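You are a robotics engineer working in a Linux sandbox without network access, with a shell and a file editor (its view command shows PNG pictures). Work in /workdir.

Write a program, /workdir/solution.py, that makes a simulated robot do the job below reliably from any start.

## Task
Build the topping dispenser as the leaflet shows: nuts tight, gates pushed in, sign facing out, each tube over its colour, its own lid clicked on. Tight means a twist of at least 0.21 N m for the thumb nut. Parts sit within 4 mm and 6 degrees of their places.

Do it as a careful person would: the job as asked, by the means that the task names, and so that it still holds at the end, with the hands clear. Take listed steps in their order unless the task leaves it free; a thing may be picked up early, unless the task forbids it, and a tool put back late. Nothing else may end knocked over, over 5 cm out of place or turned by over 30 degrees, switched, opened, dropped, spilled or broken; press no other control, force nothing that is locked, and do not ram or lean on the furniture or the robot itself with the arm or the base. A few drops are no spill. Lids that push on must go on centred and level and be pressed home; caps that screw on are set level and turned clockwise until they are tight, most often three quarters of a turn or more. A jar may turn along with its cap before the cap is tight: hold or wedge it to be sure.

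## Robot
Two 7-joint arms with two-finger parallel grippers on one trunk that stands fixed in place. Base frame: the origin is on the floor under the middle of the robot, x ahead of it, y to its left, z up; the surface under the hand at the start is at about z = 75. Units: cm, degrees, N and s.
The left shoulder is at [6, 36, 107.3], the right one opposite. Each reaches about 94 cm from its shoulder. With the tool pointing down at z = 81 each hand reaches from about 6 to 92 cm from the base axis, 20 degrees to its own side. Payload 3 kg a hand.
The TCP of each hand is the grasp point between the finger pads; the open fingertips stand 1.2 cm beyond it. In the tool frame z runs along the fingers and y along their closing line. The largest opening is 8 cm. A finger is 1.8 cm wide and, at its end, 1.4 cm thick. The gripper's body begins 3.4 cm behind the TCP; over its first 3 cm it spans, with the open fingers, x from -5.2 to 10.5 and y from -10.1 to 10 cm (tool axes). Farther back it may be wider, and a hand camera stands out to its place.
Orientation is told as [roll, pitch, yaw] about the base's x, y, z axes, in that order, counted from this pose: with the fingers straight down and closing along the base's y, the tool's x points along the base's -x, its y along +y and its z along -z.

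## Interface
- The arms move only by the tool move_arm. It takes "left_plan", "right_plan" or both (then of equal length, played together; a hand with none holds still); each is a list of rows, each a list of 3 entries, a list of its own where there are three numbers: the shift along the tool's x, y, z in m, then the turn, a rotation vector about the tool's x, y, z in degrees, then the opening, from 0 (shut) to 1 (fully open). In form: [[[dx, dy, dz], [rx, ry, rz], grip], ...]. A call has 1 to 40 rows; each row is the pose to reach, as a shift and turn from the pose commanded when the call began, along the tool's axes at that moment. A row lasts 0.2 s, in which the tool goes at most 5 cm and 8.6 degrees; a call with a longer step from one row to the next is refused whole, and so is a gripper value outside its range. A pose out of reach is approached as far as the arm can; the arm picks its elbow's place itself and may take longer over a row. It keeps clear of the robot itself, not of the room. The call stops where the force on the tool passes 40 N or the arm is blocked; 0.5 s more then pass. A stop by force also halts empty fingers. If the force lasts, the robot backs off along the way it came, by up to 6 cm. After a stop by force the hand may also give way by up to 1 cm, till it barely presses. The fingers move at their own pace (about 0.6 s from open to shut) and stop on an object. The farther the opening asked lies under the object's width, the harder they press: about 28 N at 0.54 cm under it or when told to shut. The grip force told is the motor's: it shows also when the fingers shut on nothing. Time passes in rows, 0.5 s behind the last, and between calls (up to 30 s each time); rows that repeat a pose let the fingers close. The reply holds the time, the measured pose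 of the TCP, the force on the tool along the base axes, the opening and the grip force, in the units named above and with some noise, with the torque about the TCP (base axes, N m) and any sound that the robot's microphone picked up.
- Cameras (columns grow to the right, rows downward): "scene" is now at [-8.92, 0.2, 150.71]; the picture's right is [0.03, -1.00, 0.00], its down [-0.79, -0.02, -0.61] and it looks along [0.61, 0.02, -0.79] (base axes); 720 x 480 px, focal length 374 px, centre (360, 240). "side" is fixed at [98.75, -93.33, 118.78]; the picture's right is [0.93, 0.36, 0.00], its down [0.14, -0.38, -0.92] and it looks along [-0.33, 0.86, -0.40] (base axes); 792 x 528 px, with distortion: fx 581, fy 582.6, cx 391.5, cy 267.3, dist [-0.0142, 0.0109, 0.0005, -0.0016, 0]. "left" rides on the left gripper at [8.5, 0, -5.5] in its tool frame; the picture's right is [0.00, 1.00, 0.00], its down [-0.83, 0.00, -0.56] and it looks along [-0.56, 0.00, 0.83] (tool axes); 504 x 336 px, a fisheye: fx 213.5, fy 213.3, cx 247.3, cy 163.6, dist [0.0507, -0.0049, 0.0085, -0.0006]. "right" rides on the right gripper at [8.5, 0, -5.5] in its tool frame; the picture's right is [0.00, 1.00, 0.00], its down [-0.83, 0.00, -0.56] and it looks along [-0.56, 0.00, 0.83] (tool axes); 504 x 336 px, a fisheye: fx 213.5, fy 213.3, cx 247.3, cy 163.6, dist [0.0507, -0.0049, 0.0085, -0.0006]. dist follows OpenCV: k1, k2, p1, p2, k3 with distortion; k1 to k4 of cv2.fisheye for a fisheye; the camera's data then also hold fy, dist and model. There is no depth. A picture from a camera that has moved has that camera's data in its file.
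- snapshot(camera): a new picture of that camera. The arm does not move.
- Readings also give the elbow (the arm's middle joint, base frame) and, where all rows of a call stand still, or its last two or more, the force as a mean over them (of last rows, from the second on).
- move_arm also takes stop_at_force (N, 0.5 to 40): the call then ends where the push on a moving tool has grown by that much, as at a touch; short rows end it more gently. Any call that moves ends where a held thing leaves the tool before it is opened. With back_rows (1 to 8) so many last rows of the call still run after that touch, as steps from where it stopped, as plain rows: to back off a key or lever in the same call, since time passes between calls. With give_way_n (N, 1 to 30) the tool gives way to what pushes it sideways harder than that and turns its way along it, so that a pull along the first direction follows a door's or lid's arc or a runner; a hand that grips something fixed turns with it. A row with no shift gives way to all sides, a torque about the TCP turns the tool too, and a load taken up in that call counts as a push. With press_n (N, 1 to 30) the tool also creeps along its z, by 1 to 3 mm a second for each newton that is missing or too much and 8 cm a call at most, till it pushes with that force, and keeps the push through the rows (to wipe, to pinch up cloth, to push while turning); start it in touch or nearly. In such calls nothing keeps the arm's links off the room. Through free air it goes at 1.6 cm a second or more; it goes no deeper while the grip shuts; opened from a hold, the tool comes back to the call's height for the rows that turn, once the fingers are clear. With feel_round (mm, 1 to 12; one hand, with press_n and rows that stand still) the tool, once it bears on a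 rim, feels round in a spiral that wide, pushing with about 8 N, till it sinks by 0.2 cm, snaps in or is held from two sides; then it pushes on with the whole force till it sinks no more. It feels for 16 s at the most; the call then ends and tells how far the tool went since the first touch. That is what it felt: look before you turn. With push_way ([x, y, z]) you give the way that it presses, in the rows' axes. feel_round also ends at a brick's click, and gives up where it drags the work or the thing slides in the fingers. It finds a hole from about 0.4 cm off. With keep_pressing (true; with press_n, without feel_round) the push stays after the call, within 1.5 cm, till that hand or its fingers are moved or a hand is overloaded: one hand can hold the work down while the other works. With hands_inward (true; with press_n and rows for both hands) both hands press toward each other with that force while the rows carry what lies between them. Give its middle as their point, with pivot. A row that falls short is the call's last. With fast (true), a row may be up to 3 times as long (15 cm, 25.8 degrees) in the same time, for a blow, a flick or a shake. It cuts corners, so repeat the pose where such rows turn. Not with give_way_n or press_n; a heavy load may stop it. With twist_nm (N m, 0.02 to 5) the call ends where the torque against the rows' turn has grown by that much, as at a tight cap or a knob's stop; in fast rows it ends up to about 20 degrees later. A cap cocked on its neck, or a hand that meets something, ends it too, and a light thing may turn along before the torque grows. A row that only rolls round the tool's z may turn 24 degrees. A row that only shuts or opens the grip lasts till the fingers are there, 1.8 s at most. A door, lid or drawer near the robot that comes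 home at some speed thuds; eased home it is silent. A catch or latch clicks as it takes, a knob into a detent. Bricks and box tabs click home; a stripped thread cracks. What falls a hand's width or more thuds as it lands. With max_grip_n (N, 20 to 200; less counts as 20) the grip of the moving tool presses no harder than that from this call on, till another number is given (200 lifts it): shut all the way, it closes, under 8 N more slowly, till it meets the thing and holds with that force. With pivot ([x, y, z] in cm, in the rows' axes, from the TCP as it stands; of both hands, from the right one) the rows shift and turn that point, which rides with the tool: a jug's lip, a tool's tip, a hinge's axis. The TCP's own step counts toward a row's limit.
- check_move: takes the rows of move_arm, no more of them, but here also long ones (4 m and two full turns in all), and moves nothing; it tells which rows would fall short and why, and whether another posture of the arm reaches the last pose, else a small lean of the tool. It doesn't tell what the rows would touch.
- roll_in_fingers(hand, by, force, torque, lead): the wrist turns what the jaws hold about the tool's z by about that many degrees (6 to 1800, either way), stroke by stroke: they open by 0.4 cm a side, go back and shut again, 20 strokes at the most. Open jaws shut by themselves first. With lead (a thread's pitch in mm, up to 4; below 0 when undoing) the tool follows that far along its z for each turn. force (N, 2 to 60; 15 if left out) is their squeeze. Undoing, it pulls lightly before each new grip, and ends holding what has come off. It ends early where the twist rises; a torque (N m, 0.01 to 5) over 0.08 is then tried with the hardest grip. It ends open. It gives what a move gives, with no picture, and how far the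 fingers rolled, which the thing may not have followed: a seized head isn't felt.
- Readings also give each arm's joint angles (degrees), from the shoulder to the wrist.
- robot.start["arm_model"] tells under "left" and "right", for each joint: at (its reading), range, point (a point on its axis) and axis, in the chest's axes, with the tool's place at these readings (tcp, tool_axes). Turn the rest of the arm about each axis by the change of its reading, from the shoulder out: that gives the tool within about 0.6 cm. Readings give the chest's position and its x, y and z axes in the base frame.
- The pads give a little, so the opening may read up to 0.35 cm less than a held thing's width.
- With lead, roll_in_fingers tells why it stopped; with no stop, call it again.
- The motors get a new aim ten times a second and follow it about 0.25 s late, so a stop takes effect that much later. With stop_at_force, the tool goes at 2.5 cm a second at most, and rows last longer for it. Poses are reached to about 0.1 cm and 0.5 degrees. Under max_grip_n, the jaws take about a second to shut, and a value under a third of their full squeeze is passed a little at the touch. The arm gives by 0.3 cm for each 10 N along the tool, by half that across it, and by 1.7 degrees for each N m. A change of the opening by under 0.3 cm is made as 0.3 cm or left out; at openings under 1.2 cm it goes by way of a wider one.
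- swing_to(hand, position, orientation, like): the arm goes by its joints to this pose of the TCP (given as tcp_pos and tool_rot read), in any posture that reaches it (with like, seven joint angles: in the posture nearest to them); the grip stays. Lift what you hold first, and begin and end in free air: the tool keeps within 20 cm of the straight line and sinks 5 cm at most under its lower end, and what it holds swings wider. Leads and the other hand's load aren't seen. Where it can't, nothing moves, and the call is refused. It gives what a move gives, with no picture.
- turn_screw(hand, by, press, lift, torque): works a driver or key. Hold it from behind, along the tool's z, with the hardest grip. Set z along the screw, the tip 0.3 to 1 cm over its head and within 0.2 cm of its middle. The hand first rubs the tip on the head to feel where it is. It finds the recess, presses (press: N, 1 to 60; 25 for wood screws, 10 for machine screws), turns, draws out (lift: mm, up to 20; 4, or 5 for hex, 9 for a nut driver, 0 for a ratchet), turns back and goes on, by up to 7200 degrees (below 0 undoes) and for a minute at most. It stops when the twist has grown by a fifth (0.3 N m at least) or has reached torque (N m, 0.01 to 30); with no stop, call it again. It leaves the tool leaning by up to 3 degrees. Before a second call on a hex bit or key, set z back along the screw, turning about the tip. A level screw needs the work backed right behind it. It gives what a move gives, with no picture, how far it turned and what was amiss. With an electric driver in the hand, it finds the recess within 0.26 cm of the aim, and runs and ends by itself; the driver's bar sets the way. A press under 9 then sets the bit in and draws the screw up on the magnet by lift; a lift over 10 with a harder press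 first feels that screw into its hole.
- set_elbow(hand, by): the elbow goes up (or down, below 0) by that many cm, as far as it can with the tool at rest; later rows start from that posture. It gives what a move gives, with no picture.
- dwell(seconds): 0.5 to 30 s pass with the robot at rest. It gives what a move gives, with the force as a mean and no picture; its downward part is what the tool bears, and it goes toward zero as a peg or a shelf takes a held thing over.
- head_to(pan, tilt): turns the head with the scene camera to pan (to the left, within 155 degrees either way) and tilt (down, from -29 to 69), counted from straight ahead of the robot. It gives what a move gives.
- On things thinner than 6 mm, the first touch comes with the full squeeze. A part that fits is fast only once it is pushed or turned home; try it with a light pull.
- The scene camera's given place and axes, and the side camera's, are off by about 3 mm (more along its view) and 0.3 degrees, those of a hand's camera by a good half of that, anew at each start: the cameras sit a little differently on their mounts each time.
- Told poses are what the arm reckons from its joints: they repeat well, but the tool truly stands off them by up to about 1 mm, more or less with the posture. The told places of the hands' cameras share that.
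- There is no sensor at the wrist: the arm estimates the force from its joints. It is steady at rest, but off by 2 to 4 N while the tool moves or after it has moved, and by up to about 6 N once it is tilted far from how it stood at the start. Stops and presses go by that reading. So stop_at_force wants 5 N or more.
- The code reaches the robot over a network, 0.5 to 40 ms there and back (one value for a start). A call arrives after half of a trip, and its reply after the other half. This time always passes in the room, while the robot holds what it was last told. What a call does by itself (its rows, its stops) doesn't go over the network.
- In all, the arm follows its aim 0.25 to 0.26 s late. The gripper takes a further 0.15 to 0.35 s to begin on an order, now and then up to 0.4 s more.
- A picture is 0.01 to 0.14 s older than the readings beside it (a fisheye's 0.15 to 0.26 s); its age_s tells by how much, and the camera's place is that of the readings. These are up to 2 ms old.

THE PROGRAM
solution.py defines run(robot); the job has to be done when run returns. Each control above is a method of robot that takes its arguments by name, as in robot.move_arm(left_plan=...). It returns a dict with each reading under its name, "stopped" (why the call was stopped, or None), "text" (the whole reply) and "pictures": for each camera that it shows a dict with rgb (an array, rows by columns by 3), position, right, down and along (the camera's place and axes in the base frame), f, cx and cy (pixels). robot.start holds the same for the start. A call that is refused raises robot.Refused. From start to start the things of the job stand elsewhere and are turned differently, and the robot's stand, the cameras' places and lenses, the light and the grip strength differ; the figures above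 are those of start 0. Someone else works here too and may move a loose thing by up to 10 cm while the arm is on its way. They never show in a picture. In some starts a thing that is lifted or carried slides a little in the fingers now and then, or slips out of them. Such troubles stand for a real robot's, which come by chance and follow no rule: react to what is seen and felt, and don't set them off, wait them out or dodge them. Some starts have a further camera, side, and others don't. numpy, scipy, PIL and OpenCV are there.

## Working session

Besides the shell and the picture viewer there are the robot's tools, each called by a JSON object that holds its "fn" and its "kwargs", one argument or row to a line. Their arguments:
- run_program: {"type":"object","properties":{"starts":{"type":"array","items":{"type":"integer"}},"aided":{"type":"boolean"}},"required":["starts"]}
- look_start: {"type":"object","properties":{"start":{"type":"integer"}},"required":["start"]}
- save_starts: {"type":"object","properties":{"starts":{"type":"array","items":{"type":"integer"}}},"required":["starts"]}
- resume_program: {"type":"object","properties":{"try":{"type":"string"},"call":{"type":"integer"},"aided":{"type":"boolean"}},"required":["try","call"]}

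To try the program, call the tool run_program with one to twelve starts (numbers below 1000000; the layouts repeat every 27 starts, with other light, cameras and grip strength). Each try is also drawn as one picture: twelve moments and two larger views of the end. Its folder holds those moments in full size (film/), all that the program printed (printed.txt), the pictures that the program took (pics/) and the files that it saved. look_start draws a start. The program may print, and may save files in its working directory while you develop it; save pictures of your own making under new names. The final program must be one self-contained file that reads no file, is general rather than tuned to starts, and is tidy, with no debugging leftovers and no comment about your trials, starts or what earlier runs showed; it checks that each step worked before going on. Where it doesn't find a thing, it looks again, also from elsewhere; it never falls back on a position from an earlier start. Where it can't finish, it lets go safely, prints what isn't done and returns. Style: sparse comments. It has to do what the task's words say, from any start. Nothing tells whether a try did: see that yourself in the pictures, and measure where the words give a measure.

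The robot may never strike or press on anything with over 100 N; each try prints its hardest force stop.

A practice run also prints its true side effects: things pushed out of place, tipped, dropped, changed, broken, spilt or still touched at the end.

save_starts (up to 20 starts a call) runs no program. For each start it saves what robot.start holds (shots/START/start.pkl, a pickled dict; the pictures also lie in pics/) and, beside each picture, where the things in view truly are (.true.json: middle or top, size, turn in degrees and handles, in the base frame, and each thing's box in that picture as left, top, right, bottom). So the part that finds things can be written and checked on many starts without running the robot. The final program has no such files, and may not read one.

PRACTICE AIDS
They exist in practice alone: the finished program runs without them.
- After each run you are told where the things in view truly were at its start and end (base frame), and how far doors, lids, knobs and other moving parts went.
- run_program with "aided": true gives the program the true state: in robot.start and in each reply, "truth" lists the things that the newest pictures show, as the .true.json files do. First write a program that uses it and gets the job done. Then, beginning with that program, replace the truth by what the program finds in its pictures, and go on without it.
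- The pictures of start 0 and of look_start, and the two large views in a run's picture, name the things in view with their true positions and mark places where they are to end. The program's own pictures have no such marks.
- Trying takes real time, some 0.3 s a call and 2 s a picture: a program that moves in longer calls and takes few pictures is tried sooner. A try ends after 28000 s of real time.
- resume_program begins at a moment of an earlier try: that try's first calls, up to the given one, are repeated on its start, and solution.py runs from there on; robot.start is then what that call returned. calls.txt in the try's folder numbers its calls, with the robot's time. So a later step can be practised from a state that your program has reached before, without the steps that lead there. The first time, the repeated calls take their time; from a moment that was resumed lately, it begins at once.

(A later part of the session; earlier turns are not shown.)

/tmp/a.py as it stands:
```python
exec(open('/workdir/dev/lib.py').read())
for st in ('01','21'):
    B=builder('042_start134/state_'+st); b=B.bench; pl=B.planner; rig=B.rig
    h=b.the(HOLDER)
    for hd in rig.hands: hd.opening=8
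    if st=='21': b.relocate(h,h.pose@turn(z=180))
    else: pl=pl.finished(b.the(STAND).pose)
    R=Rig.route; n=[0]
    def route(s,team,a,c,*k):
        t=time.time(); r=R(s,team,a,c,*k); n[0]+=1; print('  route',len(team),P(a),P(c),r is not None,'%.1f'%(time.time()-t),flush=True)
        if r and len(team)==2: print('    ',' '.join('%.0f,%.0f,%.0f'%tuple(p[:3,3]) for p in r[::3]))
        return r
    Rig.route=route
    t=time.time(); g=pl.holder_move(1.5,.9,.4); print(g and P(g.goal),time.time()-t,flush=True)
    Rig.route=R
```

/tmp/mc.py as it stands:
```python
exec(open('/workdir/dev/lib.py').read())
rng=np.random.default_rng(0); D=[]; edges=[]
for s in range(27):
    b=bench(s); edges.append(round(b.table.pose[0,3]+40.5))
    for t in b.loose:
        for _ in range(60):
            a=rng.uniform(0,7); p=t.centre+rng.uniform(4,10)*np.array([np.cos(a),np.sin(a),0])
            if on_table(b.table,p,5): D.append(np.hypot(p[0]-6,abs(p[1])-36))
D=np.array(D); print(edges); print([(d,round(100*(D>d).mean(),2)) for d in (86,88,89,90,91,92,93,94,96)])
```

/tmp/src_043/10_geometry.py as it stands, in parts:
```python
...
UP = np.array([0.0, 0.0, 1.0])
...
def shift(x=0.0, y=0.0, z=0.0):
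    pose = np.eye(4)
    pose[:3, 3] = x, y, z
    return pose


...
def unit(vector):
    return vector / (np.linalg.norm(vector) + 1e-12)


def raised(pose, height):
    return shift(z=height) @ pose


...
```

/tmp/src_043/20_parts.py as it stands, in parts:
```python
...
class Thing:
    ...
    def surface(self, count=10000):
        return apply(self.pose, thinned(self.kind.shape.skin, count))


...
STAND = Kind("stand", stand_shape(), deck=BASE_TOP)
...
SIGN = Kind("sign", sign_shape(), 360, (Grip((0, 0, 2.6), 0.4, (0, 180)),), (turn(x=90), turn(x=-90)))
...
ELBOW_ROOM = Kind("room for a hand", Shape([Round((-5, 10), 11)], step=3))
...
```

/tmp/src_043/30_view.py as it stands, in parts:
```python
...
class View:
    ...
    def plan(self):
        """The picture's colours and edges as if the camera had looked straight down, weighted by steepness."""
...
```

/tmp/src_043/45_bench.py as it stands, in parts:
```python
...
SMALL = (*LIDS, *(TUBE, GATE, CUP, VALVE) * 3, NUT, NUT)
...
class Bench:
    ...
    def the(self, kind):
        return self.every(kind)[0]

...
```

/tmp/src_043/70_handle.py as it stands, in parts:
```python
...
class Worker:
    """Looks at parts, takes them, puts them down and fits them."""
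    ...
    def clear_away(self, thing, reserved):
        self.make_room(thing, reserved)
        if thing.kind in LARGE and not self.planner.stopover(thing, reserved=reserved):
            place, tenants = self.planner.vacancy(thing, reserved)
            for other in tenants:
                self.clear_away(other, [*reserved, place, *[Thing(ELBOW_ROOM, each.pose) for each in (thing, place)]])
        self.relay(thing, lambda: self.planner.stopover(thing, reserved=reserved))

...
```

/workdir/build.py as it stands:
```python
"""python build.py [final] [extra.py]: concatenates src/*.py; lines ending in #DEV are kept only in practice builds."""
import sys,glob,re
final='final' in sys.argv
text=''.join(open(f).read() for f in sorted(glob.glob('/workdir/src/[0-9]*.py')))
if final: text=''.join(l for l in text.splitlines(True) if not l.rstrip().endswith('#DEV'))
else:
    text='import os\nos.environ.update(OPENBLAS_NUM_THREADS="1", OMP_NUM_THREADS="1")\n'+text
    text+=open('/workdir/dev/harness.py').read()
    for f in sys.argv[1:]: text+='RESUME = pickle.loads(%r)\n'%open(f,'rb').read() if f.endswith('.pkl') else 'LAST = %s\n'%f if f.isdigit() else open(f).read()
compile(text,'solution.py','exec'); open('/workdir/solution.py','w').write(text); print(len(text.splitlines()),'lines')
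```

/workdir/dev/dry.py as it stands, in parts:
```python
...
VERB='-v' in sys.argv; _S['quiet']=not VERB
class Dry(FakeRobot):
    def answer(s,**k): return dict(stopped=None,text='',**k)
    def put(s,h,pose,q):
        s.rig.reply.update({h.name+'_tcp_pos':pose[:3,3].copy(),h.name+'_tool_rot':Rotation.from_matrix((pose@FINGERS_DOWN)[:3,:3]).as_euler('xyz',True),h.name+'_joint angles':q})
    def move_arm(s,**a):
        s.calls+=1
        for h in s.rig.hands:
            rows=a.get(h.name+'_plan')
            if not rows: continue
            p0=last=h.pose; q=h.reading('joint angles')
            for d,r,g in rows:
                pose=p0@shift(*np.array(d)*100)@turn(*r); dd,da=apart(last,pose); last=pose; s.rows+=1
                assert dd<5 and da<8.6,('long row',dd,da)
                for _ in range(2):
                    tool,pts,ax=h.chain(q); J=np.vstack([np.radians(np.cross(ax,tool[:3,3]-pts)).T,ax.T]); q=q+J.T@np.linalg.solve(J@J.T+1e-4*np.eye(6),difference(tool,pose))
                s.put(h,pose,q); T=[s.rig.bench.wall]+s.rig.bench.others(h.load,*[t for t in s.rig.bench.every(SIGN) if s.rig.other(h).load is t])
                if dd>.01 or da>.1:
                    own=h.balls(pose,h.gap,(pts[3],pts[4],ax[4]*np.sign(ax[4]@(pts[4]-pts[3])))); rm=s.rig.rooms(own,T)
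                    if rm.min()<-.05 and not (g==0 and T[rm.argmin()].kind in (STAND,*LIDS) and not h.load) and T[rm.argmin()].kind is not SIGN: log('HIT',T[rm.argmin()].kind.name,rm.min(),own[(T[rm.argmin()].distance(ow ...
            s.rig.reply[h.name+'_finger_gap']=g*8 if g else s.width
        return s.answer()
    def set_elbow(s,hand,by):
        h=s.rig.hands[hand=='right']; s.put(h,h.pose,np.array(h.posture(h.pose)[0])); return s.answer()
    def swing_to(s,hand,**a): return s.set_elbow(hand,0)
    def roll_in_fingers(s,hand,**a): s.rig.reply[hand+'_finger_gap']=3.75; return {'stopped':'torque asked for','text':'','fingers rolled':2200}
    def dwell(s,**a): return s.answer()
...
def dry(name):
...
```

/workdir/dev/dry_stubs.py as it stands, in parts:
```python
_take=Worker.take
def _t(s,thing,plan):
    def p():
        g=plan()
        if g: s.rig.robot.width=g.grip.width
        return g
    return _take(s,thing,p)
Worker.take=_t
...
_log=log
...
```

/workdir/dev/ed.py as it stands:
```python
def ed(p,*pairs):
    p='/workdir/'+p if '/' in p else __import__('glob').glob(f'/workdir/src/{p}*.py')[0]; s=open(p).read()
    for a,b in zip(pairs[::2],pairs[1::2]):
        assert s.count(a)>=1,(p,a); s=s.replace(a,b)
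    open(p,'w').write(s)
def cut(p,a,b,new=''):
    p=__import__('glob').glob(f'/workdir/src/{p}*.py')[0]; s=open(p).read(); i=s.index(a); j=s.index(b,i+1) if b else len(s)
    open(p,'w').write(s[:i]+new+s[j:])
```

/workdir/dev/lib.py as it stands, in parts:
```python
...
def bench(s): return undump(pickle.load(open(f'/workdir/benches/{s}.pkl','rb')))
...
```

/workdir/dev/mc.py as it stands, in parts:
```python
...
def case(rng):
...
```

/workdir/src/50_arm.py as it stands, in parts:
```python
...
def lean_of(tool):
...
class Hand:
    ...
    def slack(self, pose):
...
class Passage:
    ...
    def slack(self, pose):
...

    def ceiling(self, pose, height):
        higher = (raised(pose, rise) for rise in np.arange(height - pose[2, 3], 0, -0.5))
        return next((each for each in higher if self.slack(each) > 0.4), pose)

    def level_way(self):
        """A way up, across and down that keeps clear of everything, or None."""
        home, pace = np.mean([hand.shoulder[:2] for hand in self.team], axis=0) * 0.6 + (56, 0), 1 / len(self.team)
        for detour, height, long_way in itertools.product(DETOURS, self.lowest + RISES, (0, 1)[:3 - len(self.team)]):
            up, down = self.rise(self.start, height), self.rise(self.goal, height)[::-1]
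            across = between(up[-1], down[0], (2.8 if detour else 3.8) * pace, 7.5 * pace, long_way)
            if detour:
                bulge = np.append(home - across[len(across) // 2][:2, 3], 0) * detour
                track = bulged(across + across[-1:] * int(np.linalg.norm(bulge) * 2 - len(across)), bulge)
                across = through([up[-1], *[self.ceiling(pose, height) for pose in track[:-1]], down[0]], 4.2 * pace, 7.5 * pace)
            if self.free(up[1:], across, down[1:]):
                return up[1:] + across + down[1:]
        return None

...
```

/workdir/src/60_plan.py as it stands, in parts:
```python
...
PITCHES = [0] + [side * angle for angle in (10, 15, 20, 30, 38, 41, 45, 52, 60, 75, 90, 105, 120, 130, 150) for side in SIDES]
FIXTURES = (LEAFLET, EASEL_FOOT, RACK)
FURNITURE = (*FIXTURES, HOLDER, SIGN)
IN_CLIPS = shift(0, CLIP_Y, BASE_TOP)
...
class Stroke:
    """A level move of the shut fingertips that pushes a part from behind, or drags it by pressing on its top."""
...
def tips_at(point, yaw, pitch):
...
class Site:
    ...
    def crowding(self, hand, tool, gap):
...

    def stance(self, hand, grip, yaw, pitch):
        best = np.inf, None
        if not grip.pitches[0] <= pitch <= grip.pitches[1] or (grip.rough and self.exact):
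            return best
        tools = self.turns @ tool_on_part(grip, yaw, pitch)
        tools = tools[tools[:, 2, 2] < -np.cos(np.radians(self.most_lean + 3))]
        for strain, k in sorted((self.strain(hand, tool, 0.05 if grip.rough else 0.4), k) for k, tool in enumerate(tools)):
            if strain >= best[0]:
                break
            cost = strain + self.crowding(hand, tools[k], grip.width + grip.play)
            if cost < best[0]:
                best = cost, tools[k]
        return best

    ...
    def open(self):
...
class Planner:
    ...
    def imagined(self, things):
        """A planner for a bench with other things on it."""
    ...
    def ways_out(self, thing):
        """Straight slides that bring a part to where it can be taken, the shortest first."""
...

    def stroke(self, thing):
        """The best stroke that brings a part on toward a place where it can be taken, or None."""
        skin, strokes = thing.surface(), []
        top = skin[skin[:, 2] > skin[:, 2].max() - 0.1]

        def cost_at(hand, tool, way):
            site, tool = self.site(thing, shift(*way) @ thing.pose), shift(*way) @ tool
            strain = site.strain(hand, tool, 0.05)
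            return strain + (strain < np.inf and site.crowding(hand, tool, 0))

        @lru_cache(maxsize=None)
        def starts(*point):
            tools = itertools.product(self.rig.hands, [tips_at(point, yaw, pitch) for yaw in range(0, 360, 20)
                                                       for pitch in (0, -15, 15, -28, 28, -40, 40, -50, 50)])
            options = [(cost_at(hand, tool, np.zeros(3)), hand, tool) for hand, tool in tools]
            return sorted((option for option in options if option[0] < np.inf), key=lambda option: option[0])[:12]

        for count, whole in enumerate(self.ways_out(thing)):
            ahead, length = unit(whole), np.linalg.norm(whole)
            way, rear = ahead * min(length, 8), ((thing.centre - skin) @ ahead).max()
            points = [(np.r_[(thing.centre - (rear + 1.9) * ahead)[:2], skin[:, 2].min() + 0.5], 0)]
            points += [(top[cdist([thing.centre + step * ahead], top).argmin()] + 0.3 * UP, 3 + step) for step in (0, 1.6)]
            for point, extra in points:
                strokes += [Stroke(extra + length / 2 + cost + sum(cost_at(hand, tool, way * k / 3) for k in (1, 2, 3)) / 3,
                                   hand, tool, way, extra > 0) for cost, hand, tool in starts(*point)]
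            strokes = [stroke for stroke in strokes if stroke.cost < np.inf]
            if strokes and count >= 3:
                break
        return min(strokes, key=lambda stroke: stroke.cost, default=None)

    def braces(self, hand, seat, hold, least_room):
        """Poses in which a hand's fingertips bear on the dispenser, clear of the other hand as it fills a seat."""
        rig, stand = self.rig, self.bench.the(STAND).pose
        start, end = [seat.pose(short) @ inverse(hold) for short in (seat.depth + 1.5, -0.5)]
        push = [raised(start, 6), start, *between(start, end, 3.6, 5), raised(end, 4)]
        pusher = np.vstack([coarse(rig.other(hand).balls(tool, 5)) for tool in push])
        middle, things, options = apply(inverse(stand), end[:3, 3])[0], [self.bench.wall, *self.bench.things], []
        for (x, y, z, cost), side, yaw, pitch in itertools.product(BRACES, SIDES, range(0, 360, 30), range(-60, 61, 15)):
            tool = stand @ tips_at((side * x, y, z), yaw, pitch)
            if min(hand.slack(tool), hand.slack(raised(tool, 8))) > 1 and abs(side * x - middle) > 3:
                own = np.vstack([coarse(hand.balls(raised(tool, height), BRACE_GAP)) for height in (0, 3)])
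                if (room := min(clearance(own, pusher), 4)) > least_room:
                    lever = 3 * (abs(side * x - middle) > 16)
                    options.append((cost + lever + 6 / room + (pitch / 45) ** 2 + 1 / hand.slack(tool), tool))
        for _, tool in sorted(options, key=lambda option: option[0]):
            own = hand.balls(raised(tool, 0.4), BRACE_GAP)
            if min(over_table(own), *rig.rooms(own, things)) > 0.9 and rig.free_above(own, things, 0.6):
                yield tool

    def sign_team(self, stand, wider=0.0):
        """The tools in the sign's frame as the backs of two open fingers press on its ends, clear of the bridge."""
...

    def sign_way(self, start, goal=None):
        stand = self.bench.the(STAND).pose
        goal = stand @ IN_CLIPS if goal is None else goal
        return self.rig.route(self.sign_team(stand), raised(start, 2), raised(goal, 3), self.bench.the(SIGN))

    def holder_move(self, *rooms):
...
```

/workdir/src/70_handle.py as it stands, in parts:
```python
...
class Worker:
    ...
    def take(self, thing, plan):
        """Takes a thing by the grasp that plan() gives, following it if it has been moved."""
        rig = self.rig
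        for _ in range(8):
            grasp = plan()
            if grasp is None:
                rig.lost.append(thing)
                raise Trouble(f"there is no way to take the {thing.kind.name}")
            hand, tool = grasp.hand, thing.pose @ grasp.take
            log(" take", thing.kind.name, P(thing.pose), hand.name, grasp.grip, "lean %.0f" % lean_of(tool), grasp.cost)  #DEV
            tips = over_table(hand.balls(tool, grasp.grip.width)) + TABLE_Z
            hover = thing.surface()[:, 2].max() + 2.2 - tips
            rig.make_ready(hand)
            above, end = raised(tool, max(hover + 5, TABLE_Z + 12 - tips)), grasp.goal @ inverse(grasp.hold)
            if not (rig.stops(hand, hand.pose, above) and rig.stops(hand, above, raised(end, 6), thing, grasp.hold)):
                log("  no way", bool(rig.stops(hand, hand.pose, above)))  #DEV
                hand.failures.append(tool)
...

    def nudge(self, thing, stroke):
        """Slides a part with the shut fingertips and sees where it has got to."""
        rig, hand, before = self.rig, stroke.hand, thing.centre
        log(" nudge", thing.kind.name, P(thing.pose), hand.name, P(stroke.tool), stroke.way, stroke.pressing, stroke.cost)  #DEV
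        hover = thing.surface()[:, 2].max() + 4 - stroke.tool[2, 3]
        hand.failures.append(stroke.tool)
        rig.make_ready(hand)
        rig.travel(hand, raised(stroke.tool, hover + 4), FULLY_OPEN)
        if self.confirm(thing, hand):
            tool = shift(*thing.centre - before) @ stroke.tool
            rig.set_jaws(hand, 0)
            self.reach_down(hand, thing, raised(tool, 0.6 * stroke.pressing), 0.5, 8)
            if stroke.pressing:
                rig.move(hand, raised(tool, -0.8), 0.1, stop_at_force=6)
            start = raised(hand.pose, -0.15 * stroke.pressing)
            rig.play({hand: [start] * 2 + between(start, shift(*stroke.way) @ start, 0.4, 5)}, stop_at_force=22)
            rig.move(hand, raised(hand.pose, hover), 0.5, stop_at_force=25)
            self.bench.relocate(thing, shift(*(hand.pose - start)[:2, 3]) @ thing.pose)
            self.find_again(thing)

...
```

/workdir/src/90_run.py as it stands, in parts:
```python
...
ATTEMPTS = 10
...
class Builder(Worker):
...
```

```bash
cd /workdir && python - <<'E'
exec(open('dev/ed.py').read())
cut('50','    def ceiling(','    def level_way','''    def ceiling(self, pose, height):
        """A pose raised toward a height as far as the arms reach."""
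        for step in (16, 8, 4, 2, 1, 0.5):
            higher = raised(pose, np.clip(height - pose[2, 3], 0, step))
            pose = higher if self.slack(higher) > 0.4 else pose
        return pose

''')
ed('50','(0, 1)[:3 - len(self.team)]','(0, 1)')
ed('60','''    def sign_way(self, start, goal=None):
        stand = self.bench.the(STAND).pose
        goal = stand @ IN_CLIPS if goal is None else goal
        return self.rig.route(self.sign_team(stand), raised(start, 2), raised(goal, 3), self.bench.the(SIGN))
''','''    def sign_way(self, start):
        stand = self.bench.the(STAND).pose
        return self.rig.route(self.sign_team(stand), raised(start, 2), raised(stand @ IN_CLIPS, 3), self.bench.the(SIGN))
''')
E
timeout 400 python /tmp/a.py 2>&1 | cut -c1-200 | head -40; cat dev/dryall.sh; cat dev/mc.py dev/mc2.py; cat dev/mc_cases.txt | head -60
```

```text
  route 2 (44.97 -34.54 77.60|82.0 t0.0) (68.50 -2.89 79.60|87.9 t0.0) True 2.5
     45,-35,79 45,-35,83 45,-35,86 45,-35,90 45,-35,94 45,-35,98 46,-32,101 48,-29,105 50,-24,105 53,-19,105 56,-14,105 58,-11,105 60,-8,105 63,-6,105 65,-5,104 66,-4,101 68,-3,97 69,-3,94 69,-3,90 69
  route 1 (65.67 -32.48 78.95|121.4 t170.0) (45.02 -34.53 82.95|-98.0 t170.0) True 0.0
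(45.02 -34.53 75.00|82.0 t0.0) 2.950216054916382
  route 2 (44.97 -34.54 77.60|82.0 t0.0) (68.57 -2.89 79.60|87.8 t0.0) True 2.9
     45,-35,79 45,-35,83 45,-35,86 45,-35,90 45,-35,94 45,-35,98 46,-32,101 48,-29,105 50,-24,105 53,-19,105 56,-14,105 58,-11,105 61,-8,105 63,-6,105 65,-5,104 67,-4,99 69,-3,95 69,-3,91 69,-3,87 69,
  route 1 (65.67 -32.48 78.95|-58.6 t170.0) (45.02 -34.53 82.95|-98.0 t170.0) True 0.0
(45.02 -34.53 75.00|82.0 t0.0) 3.6449666023254395
#!/bin/bash
cd /workdir; L=${@:-$(seq 0 26)}; echo $L | tr ' ' '\n' | xargs -P 2 -n 1 timeout ${TO:-500} python dev/dry.py 2>&1 | sed -u 's/relay://g; s/ _t / /; s/ _r / /; s/ !\([789]\|1[01]\):bridge-[0-9.]*//g; s/ !1[234]:valve body-0.[0-6]//g' | grep --line-buffered "^[0-9d]\|Error\|src/" | stdbuf -oL cut -c1-260
# how often a part that has rolled against something can't be taken
exec(open('/workdir/dev/lib.py').read())
rng=np.random.default_rng(int(sys.argv[1])); T0=time.time()
RUNS=[r[5:] for r in sorted(glob.glob('runs/0[34][29]_start1*')) if os.path.exists(r+'/state_21.pkl')]
STEPS={CUP:4,NUT:7,VALVE:10,GATE:13,TUBE:16,LIDS[1]:19}
def case(rng):
    while True:
        run=RUNS[rng.integers(len(RUNS))]; kind=list(STEPS)[rng.integers(6)]
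        B=builder(run+'/state_%02d'%STEPS[kind]); b=B.bench
        t=[t for t in b.every(kind) if not t.parent]; t=t[rng.integers(len(t))]
        way=(b.the(STAND).centre-t.centre)*(1,1,0); p=t.centre+unit(way)*min(rng.uniform(3,25),np.linalg.norm(way))
        rests=[np.eye(4),*kind.tipped]; rest=kind.resting(rests[rng.integers(len(rests))])
        pose=shift(p[0],p[1],TABLE_Z)@turn(z=rng.uniform(0,360))@rest; d=turn(z=rng.normal(0,70))[:3,:3]@unit(way)
        th=[b.wall,*b.others(t)]; hit=lambda q:next((o for o in th if o.distance(apply(q,thinned(kind.shape.skin,150))).min()<0.02),None)
        if hit(pose): continue
        o=None
        for _ in range(int(rng.uniform(3,26)*5)):
            q=shift(*d*.2)@pose
            if (o:=hit(q)): break
            pose=q
        if not on_table(b.table,pose[:3,3],0): continue
        t.pose=pose; return run,B,t,o
if __name__=='__main__':
  n=0
  while time.time()-T0<float(sys.argv[2]):
    seed=int(sys.argv[1])*1000+n; run,B,t,o=case(np.random.default_rng(seed)); n+=1; pl=B.planner
    ig=B.bench.loose+[B.bench.the(HOLDER),B.bench.the(SIGN)]
    if not pl.site(t,ignored=ig).open() and not pl.site(t,ignored=ig,makeshift=True).open():
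        print(seed,run,t.kind.name,P(t.pose),o and o.kind.name,np.round(apply(inverse(B.bench.the(STAND).pose),t.centre),1),flush=True)
  print(n,'cases')
import sys
exec(open('/workdir/dev/mc.py').read().split('if __name__')[0])
seeds=[int(l.split()[0]) for l in open('dev/mc_cases.txt') if 'start' in l] if len(sys.argv)<3 else list(map(int,sys.argv[2:]))
for seed in seeds[int(sys.argv[1])::2] if len(sys.argv)<3 else seeds:
    run,B,t,o=case(np.random.default_rng(seed)); b=B.bench
    pl=B.planner.imagined([x for x in b.things if x is t or x not in b.loose]); t0=time.time()
    w=pl.ways_out(t); s=pl.stroke(t)
    print(seed,t.kind.name[-5:],int(tilt_of(t.pose)),o and o.kind.name,len(w),s and '%s %.0f lean%.0f len%.0f %s'%(s.hand.name[0],s.cost,lean_of(s.tool),np.linalg.norm(s.way),'drag' if s.pressing else 'push'),'%.0fs'%(time.time()-t0),flush=True)
1004 042_start140 cup (21.94 -15.45 75.00|137.0 t0.0) None [-21.7  38.7   1.6]
1059 042_start136 valve body (95.92 3.80 75.85|113.0 t56.0) None [  8.4 -31.7   2.4]
1072 042_start141 slide gate (66.85 22.20 78.18|157.3 t90.0) stand [17.3 -0.6  3.2]
1088 039_start123 slide gate (53.35 10.99 75.00|115.7 t0.0) stand [13.6  9.5  1.3]
1096 039_start128 thumb nut (66.81 22.89 75.00|9.3 t0.0) stand [17.3 -3.9  0.9]
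1097 039_start123 valve body (93.18 7.99 77.40|29.2 t90.0) None [ 17.7 -32.7   2.4]
1106 039_start129 tube (50.11 59.60 77.45|141.9 t90.0) wall [54.8  8.8  2.5]
1119 042_start145 thumb nut (49.61 6.32 76.77|-168.8 t180.0) None [-3.4 13.2  0.9]
1137 039_start132 tube (44.11 4.37 77.45|15.4 t90.0) leaflet [-4.8 17.9  2.5]
1145 042_start135 pink lid (51.62 -4.79 75.00|105.9 t0.0) stand [6.5 8.8 0.7]
1161 039_start129 pink lid (50.24 1.88 76.37|-135.1 t180.0) None [-6.5 11.4  0.7]
1182 039_start129 pink lid (47.17 -0.36 76.37|-64.7 t180.0) None [-8.8 14.5  0.7]
1208 042_start136 valve body (95.40 11.71 75.87|8.9 t56.0) None [ 12.  -31.3   2.4]
1220 039_start133 slide gate (64.07 23.62 76.74|18.3 t160.0) rack [24.4 -1.4  0.6]
1224 042_start141 pink lid (32.16 -10.62 75.00|43.0 t0.0) easel [-22.7  27.4   0.7]
1244 039_start129 pink lid (38.45 -14.98 75.00|89.4 t0.0) easel [-23.4  23.2   0.7]
1266 039_start123 tube (68.77 14.13 77.45|-98.1 t90.0) rack [18.9 -0.9  2.5]
1272 042_start145 thumb nut (48.58 25.55 76.43|123.6 t90.0) rack [15.9 17.   1.4]
1273 042_start143 tube (68.97 18.57 77.45|14.7 t90.0) stand [ 7.8 -8.3  2.5]
1274 039_start133 thumb nut (99.60 48.91 75.00|90.3 t0.0) None [ 52.6 -34.6   0.9]
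1277 042_start140 thumb nut (89.05 6.50 76.77|-15.2 t180.0) None [  7.  -25.8   0.9]
1295 042_start142 valve body (85.10 -50.16 77.40|-47.2 t90.0) easel [-68.1 -19.4   2.4]
1311 042_start145 tube (58.77 17.36 77.45|-45.5 t90.0) stand [5.3 8.8 2.5]
1345 042_start136 pink lid (52.91 15.99 77.79|-136.3 t90.0) None [ 4.6 12.   2.8]
1350 039_start129 slide gate (101.08 9.91 75.00|-72.6 t0.0) None [  1.7 -39.5   1.3]
1354 042_start134 thumb nut (61.50 15.34 76.43|-28.5 t90.0) stand [17.2  3.1  1.4]
1387 042_start138 cup (35.47 -10.17 75.00|64.9 t0.0) easel [-24.5  24.9   1.6]
1390 042_start141 tube (62.46 35.46 77.45|0.8 t90.0) rack [23.8  5.4  2.5]
1449 039_start129 cup (38.90 -14.67 78.15|-14.8 t180.0) easel [-22.9  22.9   1.6]
1457 042_start136 pink lid (50.11 -4.48 77.79|76.9 t90.0) stand [-15.9   6.7   2.8]
1463 039_start126 thumb nut (65.07 21.44 76.77|27.9 t180.0) stand [17.2 -1.5  0.9]
1465 042_start135 pink lid (48.76 -2.54 77.79|36.7 t90.0) None [ 8.8 10.7  2.8]
1479 042_start143 tube (89.44 10.18 77.45|178.7 t90.0) None [  8.3 -27.7   2.5]
1505 042_start136 pink lid (46.92 -3.92 75.00|-91.3 t0.0) easel [-16.5  10.6   0.7]
1529 042_start136 thumb nut (91.70 17.54 76.43|136.8 t90.0) None [ 19.  -25.3   1.4]
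1552 039_start123 tube (66.81 37.46 77.45|-16.2 t90.0) None [37.2  0.3  2.5]
1564 039_start126 thumb nut (65.97 21.51 75.00|-114.4 t0.0) stand [17.3 -2.4  0.9]
1568 039_start133 pink lid (22.26 -28.35 75.00|149.7 t0.0) None [-31.7  35.1   0.7]
1575 039_start125 thumb nut (45.01 -20.47 75.00|-54.4 t0.0) stand [-12.2   7.5   0.9]
1599 039_start133 pink lid (33.85 -27.58 75.00|-156.4 t0.0) easel [-29.8  23.6   0.7]
1626 039_start128 slide gate (63.23 31.01 75.00|-15.2 t0.0) rack [25.2  0.2  1.3]
1649 039_start128 tube (45.12 33.48 77.45|-140.4 t90.0) leaflet [29.9 21.4  2.5]
1662 042_start135 cup (40.76 -17.48 77.45|-28.7 t90.0) easel [-3.9 24.   2.5]
1696 039_start129 cup (37.33 -14.73 78.15|91.8 t180.0) easel [-22.9  24.5   1.6]
1707 042_start136 pink lid (52.19 -7.95 76.37|-44.8 t180.0) stand [-18.6   4.3   0.7]
1711 039_start132 thumb nut (93.42 5.16 75.00|119.7 t0.0) None [  2.7 -29.9   0.9]
1723 039_start122 thumb nut (62.97 22.69 75.00|29.1 t0.0) stand [17.2  0.4  0.9]
749 cases
```

```bash
cd /workdir && python - <<'E'
exec(open('dev/ed.py').read())
cut('60','    def stroke(self, thing):','    def braces(','''    def stroke(self, thing):
        """The best stroke that brings a part on toward a place where it can be taken, or None."""
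        skin, strokes = thing.surface(), []
        top = skin[skin[:, 2] > skin[:, 2].max() - 0.1]

        @lru_cache(maxsize=None)
        def starts(*point):
            tools = [tips_at(point, yaw, pitch) for yaw in range(0, 360, 15) for pitch in STROKE_PITCHES]
            site = self.site(thing)
            options = [(site.effort(hand, tool), hand, tool) for hand, tool in itertools.product(self.rig.hands, tools)]
            return sorted((option for option in options if option[0] < np.inf), key=lambda option: option[0])

        def along(way, point, extra):
            sites = {share: self.site(thing, shift(*share * way) @ thing.pose) for share in (1, 0.67, 0.33)}
            for cost, hand, tool in starts(*point):
                for share, site in sites.items():
                    cost += cost < np.inf and site.effort(hand, shift(*share * way) @ tool) / 3
                if cost < np.inf:
                    yield Stroke(cost + extra, hand, tool, way, point[2] > top[:, 2].max())

        for count, whole in enumerate(self.ways_out(thing)):
            ahead, length = unit(whole), np.linalg.norm(whole)
            rear = thing.centre - (((thing.centre - skin) @ ahead).max() + 1.9) * ahead
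            points = [((*rear[:2], skin[:, 2].min() + 0.5), 0)]
            points += [(top[cdist([thing.centre + step * ahead], top).argmin()] + 0.3 * UP, 3 + step) for step in (0, 1.6)]
            for point, extra in points:
                strokes += itertools.islice(along(ahead * min(length, 8), point, extra + length / 2), 4)
            if strokes and count >= 3:
                break
        return min(strokes, key=lambda stroke: stroke.cost, default=None)

''')
ed('60','''    def stance(self''','''    def effort(self, hand, tool):
        """What it costs to have the shut fingers in a pose."""
        strain = self.strain(hand, tool, 0.05)
        return strain + self.crowding(hand, tool, 0) if strain < np.inf else strain

    def stance(self''','''FIXTURES = (''','''STROKE_PITCHES = (0, -12, 12, -22, 22, -31, 31, -40, 40, -50, 50)
FIXTURES = (''')
E
cat > /tmp/a.py <<'E'
import sys; sys.argv=['a','0']
exec(open('/workdir/dev/mc.py').read().split('if __name__')[0])
import cProfile,pstats
pr=cProfile.Profile()
for seed in (1088,1119,1137):
    run,B,t,o=case(np.random.default_rng(seed)); b=B.bench
    pl=B.planner.imagined([x for x in b.things if x is t or x not in b.loose]); t0=time.time()
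    pr.enable(); s=pl.stroke(t); pr.disable()
    print(seed,s and '%s %.0f lean%.0f len%.0f %s'%(s.hand.name[0],s.cost,lean_of(s.tool),np.linalg.norm(s.way),'drag' if s.pressing else 'push'),'%.0fs'%(time.time()-t0),flush=True)
pstats.Stats(pr).sort_stats('cumtime').print_stats(16)
E
python /tmp/a.py | grep -v '^$' | cut -c1-150
```

```text
1088 None 22s
1119 None 17s
1137 r 7 lean12 len4 drag 28s
         60148845 function calls (60148135 primitive calls) in 66.322 seconds
   Ordered by: cumulative time
   List reduced from 206 to 16 due to restriction <16>
   ncalls  tottime  percall  cumtime  percall filename:lineno(function)
        3    0.001    0.000   66.322   22.107 /workdir/src/60_plan.py:355(stroke)
        3    0.009    0.003   48.440   16.147 /workdir/src/60_plan.py:340(ways_out)
 1057/358    0.014    0.000   47.759    0.133 {built-in method builtins.any}
      202    0.001    0.000   47.754    0.236 /workdir/src/60_plan.py:139(open)
      390    0.001    0.000   47.753    0.122 /workdir/src/60_plan.py:135(open_to)
    85661    0.111    0.000   47.740    0.001 /workdir/src/60_plan.py:136(<genexpr>)
    85271    0.581    0.000   47.565    0.001 /workdir/src/60_plan.py:121(stance)
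    54121    0.167    0.000   43.788    0.001 /workdir/src/60_plan.py:99(crowding)
    45428    5.819    0.000   29.698    0.001 /workdir/src/50_arm.py:357(rooms)
   226780   14.892    0.000   25.656    0.000 /workdir/src/50_arm.py:95(posture)
   223242    0.187    0.000   20.660    0.000 /workdir/src/20_parts.py:87(distance)
   115447    0.388    0.000   20.568    0.000 /workdir/src/60_plan.py:87(strain)
   223253    0.703    0.000   18.429    0.000 /workdir/src/10_geometry.py:228(distance)
   398844    0.169    0.000   18.210    0.000 {built-in method builtins.sorted}
   172120    0.127    0.000   18.039    0.000 /workdir/src/60_plan.py:127(<genexpr>)
       85    0.005    0.000   17.879    0.210 /workdir/src/60_plan.py:367(along)
```

```bash
cd /workdir && python - <<'E'
exec(open('dev/ed.py').read())
ed('60','''STROKE_PITCHES = (0, -12, 12, -22, 22, -31, 31, -40, 40, -50, 50)
''','','for pitch in STROKE_PITCHES]','for pitch in PITCHES if abs(pitch) < 55]')
ed('70','''            grasp = plan()
            if grasp is None:
''','''            grasp = plan()
            if grasp is None and thing.kind in SMALL and self.work_loose(thing):
                continue
            if grasp is None:
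''','''    def nudge(self, thing, stroke):''','''    def work_loose(self, thing):
        """Slides a part that lies where no grasp fits, or makes room for that. Tells whether it did."""
        if self.planner.site(thing).open():
            return False
        if stroke := self.planner.stroke(thing):
            self.nudge(thing, stroke)
            return True
        for other in sorted(self.bench.loose, key=lambda each: np.linalg.norm(each.centre - thing.centre)):
            if np.linalg.norm(other.centre - thing.centre) < 12 and self.planner.site(other).open():
                self.clear_away(other, [Thing(ELBOW_ROOM, shift(*thing.centre))])
                return True
        return False

    def nudge(self, thing, stroke):''')
E
(python dev/mc2.py 0 1088 1119 1137 1161 1182 1244 1273 1311 1345 1457 1465 > /tmp/o1 2>&1 &) ; cat > /tmp/b.py <<'E'
import sys; sys.argv=['x','-v']
exec(open('/workdir/dev/dry.py').read().split("if __name__")[0])
exec(open('/workdir/dev/x_nudge.py').read())
Worker.find_again=lambda *a:None
Builder.robot_seed=1.; Builder.steps=_nsteps; ATTEMPTS=1
dry('2')
E
NOSAVE=1 python /tmp/b.py 2>&1 | grep -E "RESULT|TROUBLE|nudge |Error|HIT|calls" | cut -c1-200; sleep 60; cat /tmp/o1
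```

```text
 nudge valve body (72.61 22.85 77.40|9.8 t90.0) left (75.28 23.03 81.30|105.0 t180.0) [-4.6  -3.86  0.  ] True 6.93
TROUBLE Traceback (most recent call last):
AttributeError: 'Dry' object has no attribute 'width'
AttributeError: 'Dry' object has no attribute 'width'
1088  gate 0 stand 7 r 16 lean20 len4 drag 30s
1119 b nut 179 None 4 l 16 lean20 len8 drag 25s
```

```bash
cd /workdir && sed -i 's/^class Dry(FakeRobot):/class Dry(FakeRobot):\n    width=0/' dev/dry.py && NOSAVE=1 python /tmp/b.py 2>&1 | grep -E "RESULT|TROUBLE|nudge |Error|HIT|calls" | cut -c1-200; sleep 100; cat /tmp/o1; python build.py dev/x_nudge.py
```

```text
 nudge valve body (72.61 22.85 77.40|9.8 t90.0) left (75.28 23.03 81.30|105.0 t180.0) [-4.6  -3.86  0.  ] True 6.93
HIT valve body -0.30 0.00 0.00 [('nudge', 304), ('move', 331)]
HIT valve body -0.60 0.00 0.00 [('nudge', 304), ('move', 331)]
HIT valve body -0.90 0.00 0.00 [('nudge', 304), ('move', 331)]
HIT valve body -1.20 0.00 0.00 [('nudge', 304), ('move', 331)]
HIT valve body -0.93 0.00 0.00 [('nudge', 304), ('move', 331)]
HIT valve body -0.69 0.00 0.00 [('nudge', 306)]
HIT valve body -0.75 0.00 0.00 [('nudge', 306)]
HIT valve body -0.69 0.00 0.00 [('nudge', 306)]
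HIT valve body -0.69 0.00 0.00 [('nudge', 306)]
HIT valve body -0.28 0.00 0.00 [('nudge', 306)]
HIT valve body -0.62 0.00 0.00 [('nudge', 306)]
RESULT valve body drag lean 0 along 6.0 aside -0.0 tilt 90 -> 90
 nudge brown lid (62.64 -28.36 75.00|-0.0 t0.0) right (66.23 -25.35 76.70|-150.0 t180.0) [-4.6  -3.86  0.  ] False 3.72
RESULT brown lid push lean 0 along 6.0 aside -0.0 tilt 0 -> 0
 nudge slide gate (86.13 50.36 75.00|-167.9 t0.0) left (82.39 54.21 76.89|-120.0 t165.0) [ 4.6  -3.86  0.  ] False 6.39
HIT slide gate -0.30 0.00 0.00 [('nudge', 306)]
HIT slide gate -1.10 0.00 0.00 [('nudge', 306)]
HIT slide gate -1.95 0.00 0.00 [('nudge', 306)]
HIT slide gate -1.97 0.00 0.00 [('nudge', 306)]
HIT slide gate -1.99 0.00 0.00 [('nudge', 306)]
HIT slide gate -1.98 0.00 0.00 [('nudge', 306)]
HIT slide gate -1.97 0.00 0.00 [('nudge', 306)]
HIT slide gate -1.96 0.00 0.00 [('nudge', 306)]
HIT slide gate -1.96 0.00 0.00 [('nudge', 306)]
HIT slide gate -1.95 0.00 0.00 [('nudge', 306)]
HIT slide gate -1.94 0.00 0.00 [('nudge', 306)]
HIT slide gate -1.23 0.00 0.00 [('nudge', 306)]
HIT slide gate -0.60 0.00 0.00 [('nudge', 306)]
HIT slide gate -0.60 0.00 0.00 [('nudge', 306)]
RESULT slide gate push lean 15 along 6.0 aside -0.0 tilt 0 -> 0
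 nudge thumb nut (67.95 54.45 75.00|0.0 t0.0) left (66.83 53.54 78.51|135.0 t160.0) [-3.  -5.2  0. ] True 10.12
HIT thumb nut -0.30 0.00 0.00 [('nudge', 304), ('move', 331)]
HIT thumb nut -0.60 0.00 0.00 [('nudge', 304), ('move', 331)]
HIT thumb nut -0.90 0.00 0.00 [('nudge', 304), ('move', 331)]
HIT thumb nut -1.20 0.00 0.00 [('nudge', 304), ('move', 331)]
HIT thumb nut -1.36 0.00 0.00 [('nudge', 304), ('move', 331)]
HIT thumb nut -1.45 0.00 0.00 [('nudge', 306)]
HIT thumb nut -1.49 0.00 0.00 [('nudge', 306)]
HIT thumb nut -1.55 0.00 0.00 [('nudge', 306)]
HIT thumb nut -0.77 0.00 0.00 [('nudge', 306)]
RESULT thumb nut drag lean 20 along 6.0 aside 0.0 tilt 0 -> 0
2 ok calls 26 rows 309 18s  !1:valve body-1.2 !3:slide gate-2.0 !4:thumb nut-1.6
1088  gate 0 stand 7 r 16 lean20 len4 drag 30s
1119 b nut 179 None 4 l 16 lean20 len8 drag 25s
1137 tube 90 leaflet 7 l 7 lean10 len4 push 39s
1161 k lid 180 None 3 r 21 lean0 len8 drag 20s
1182 k lid 180 None 6 r 15 lean15 len8 drag 28s
3144 lines
```

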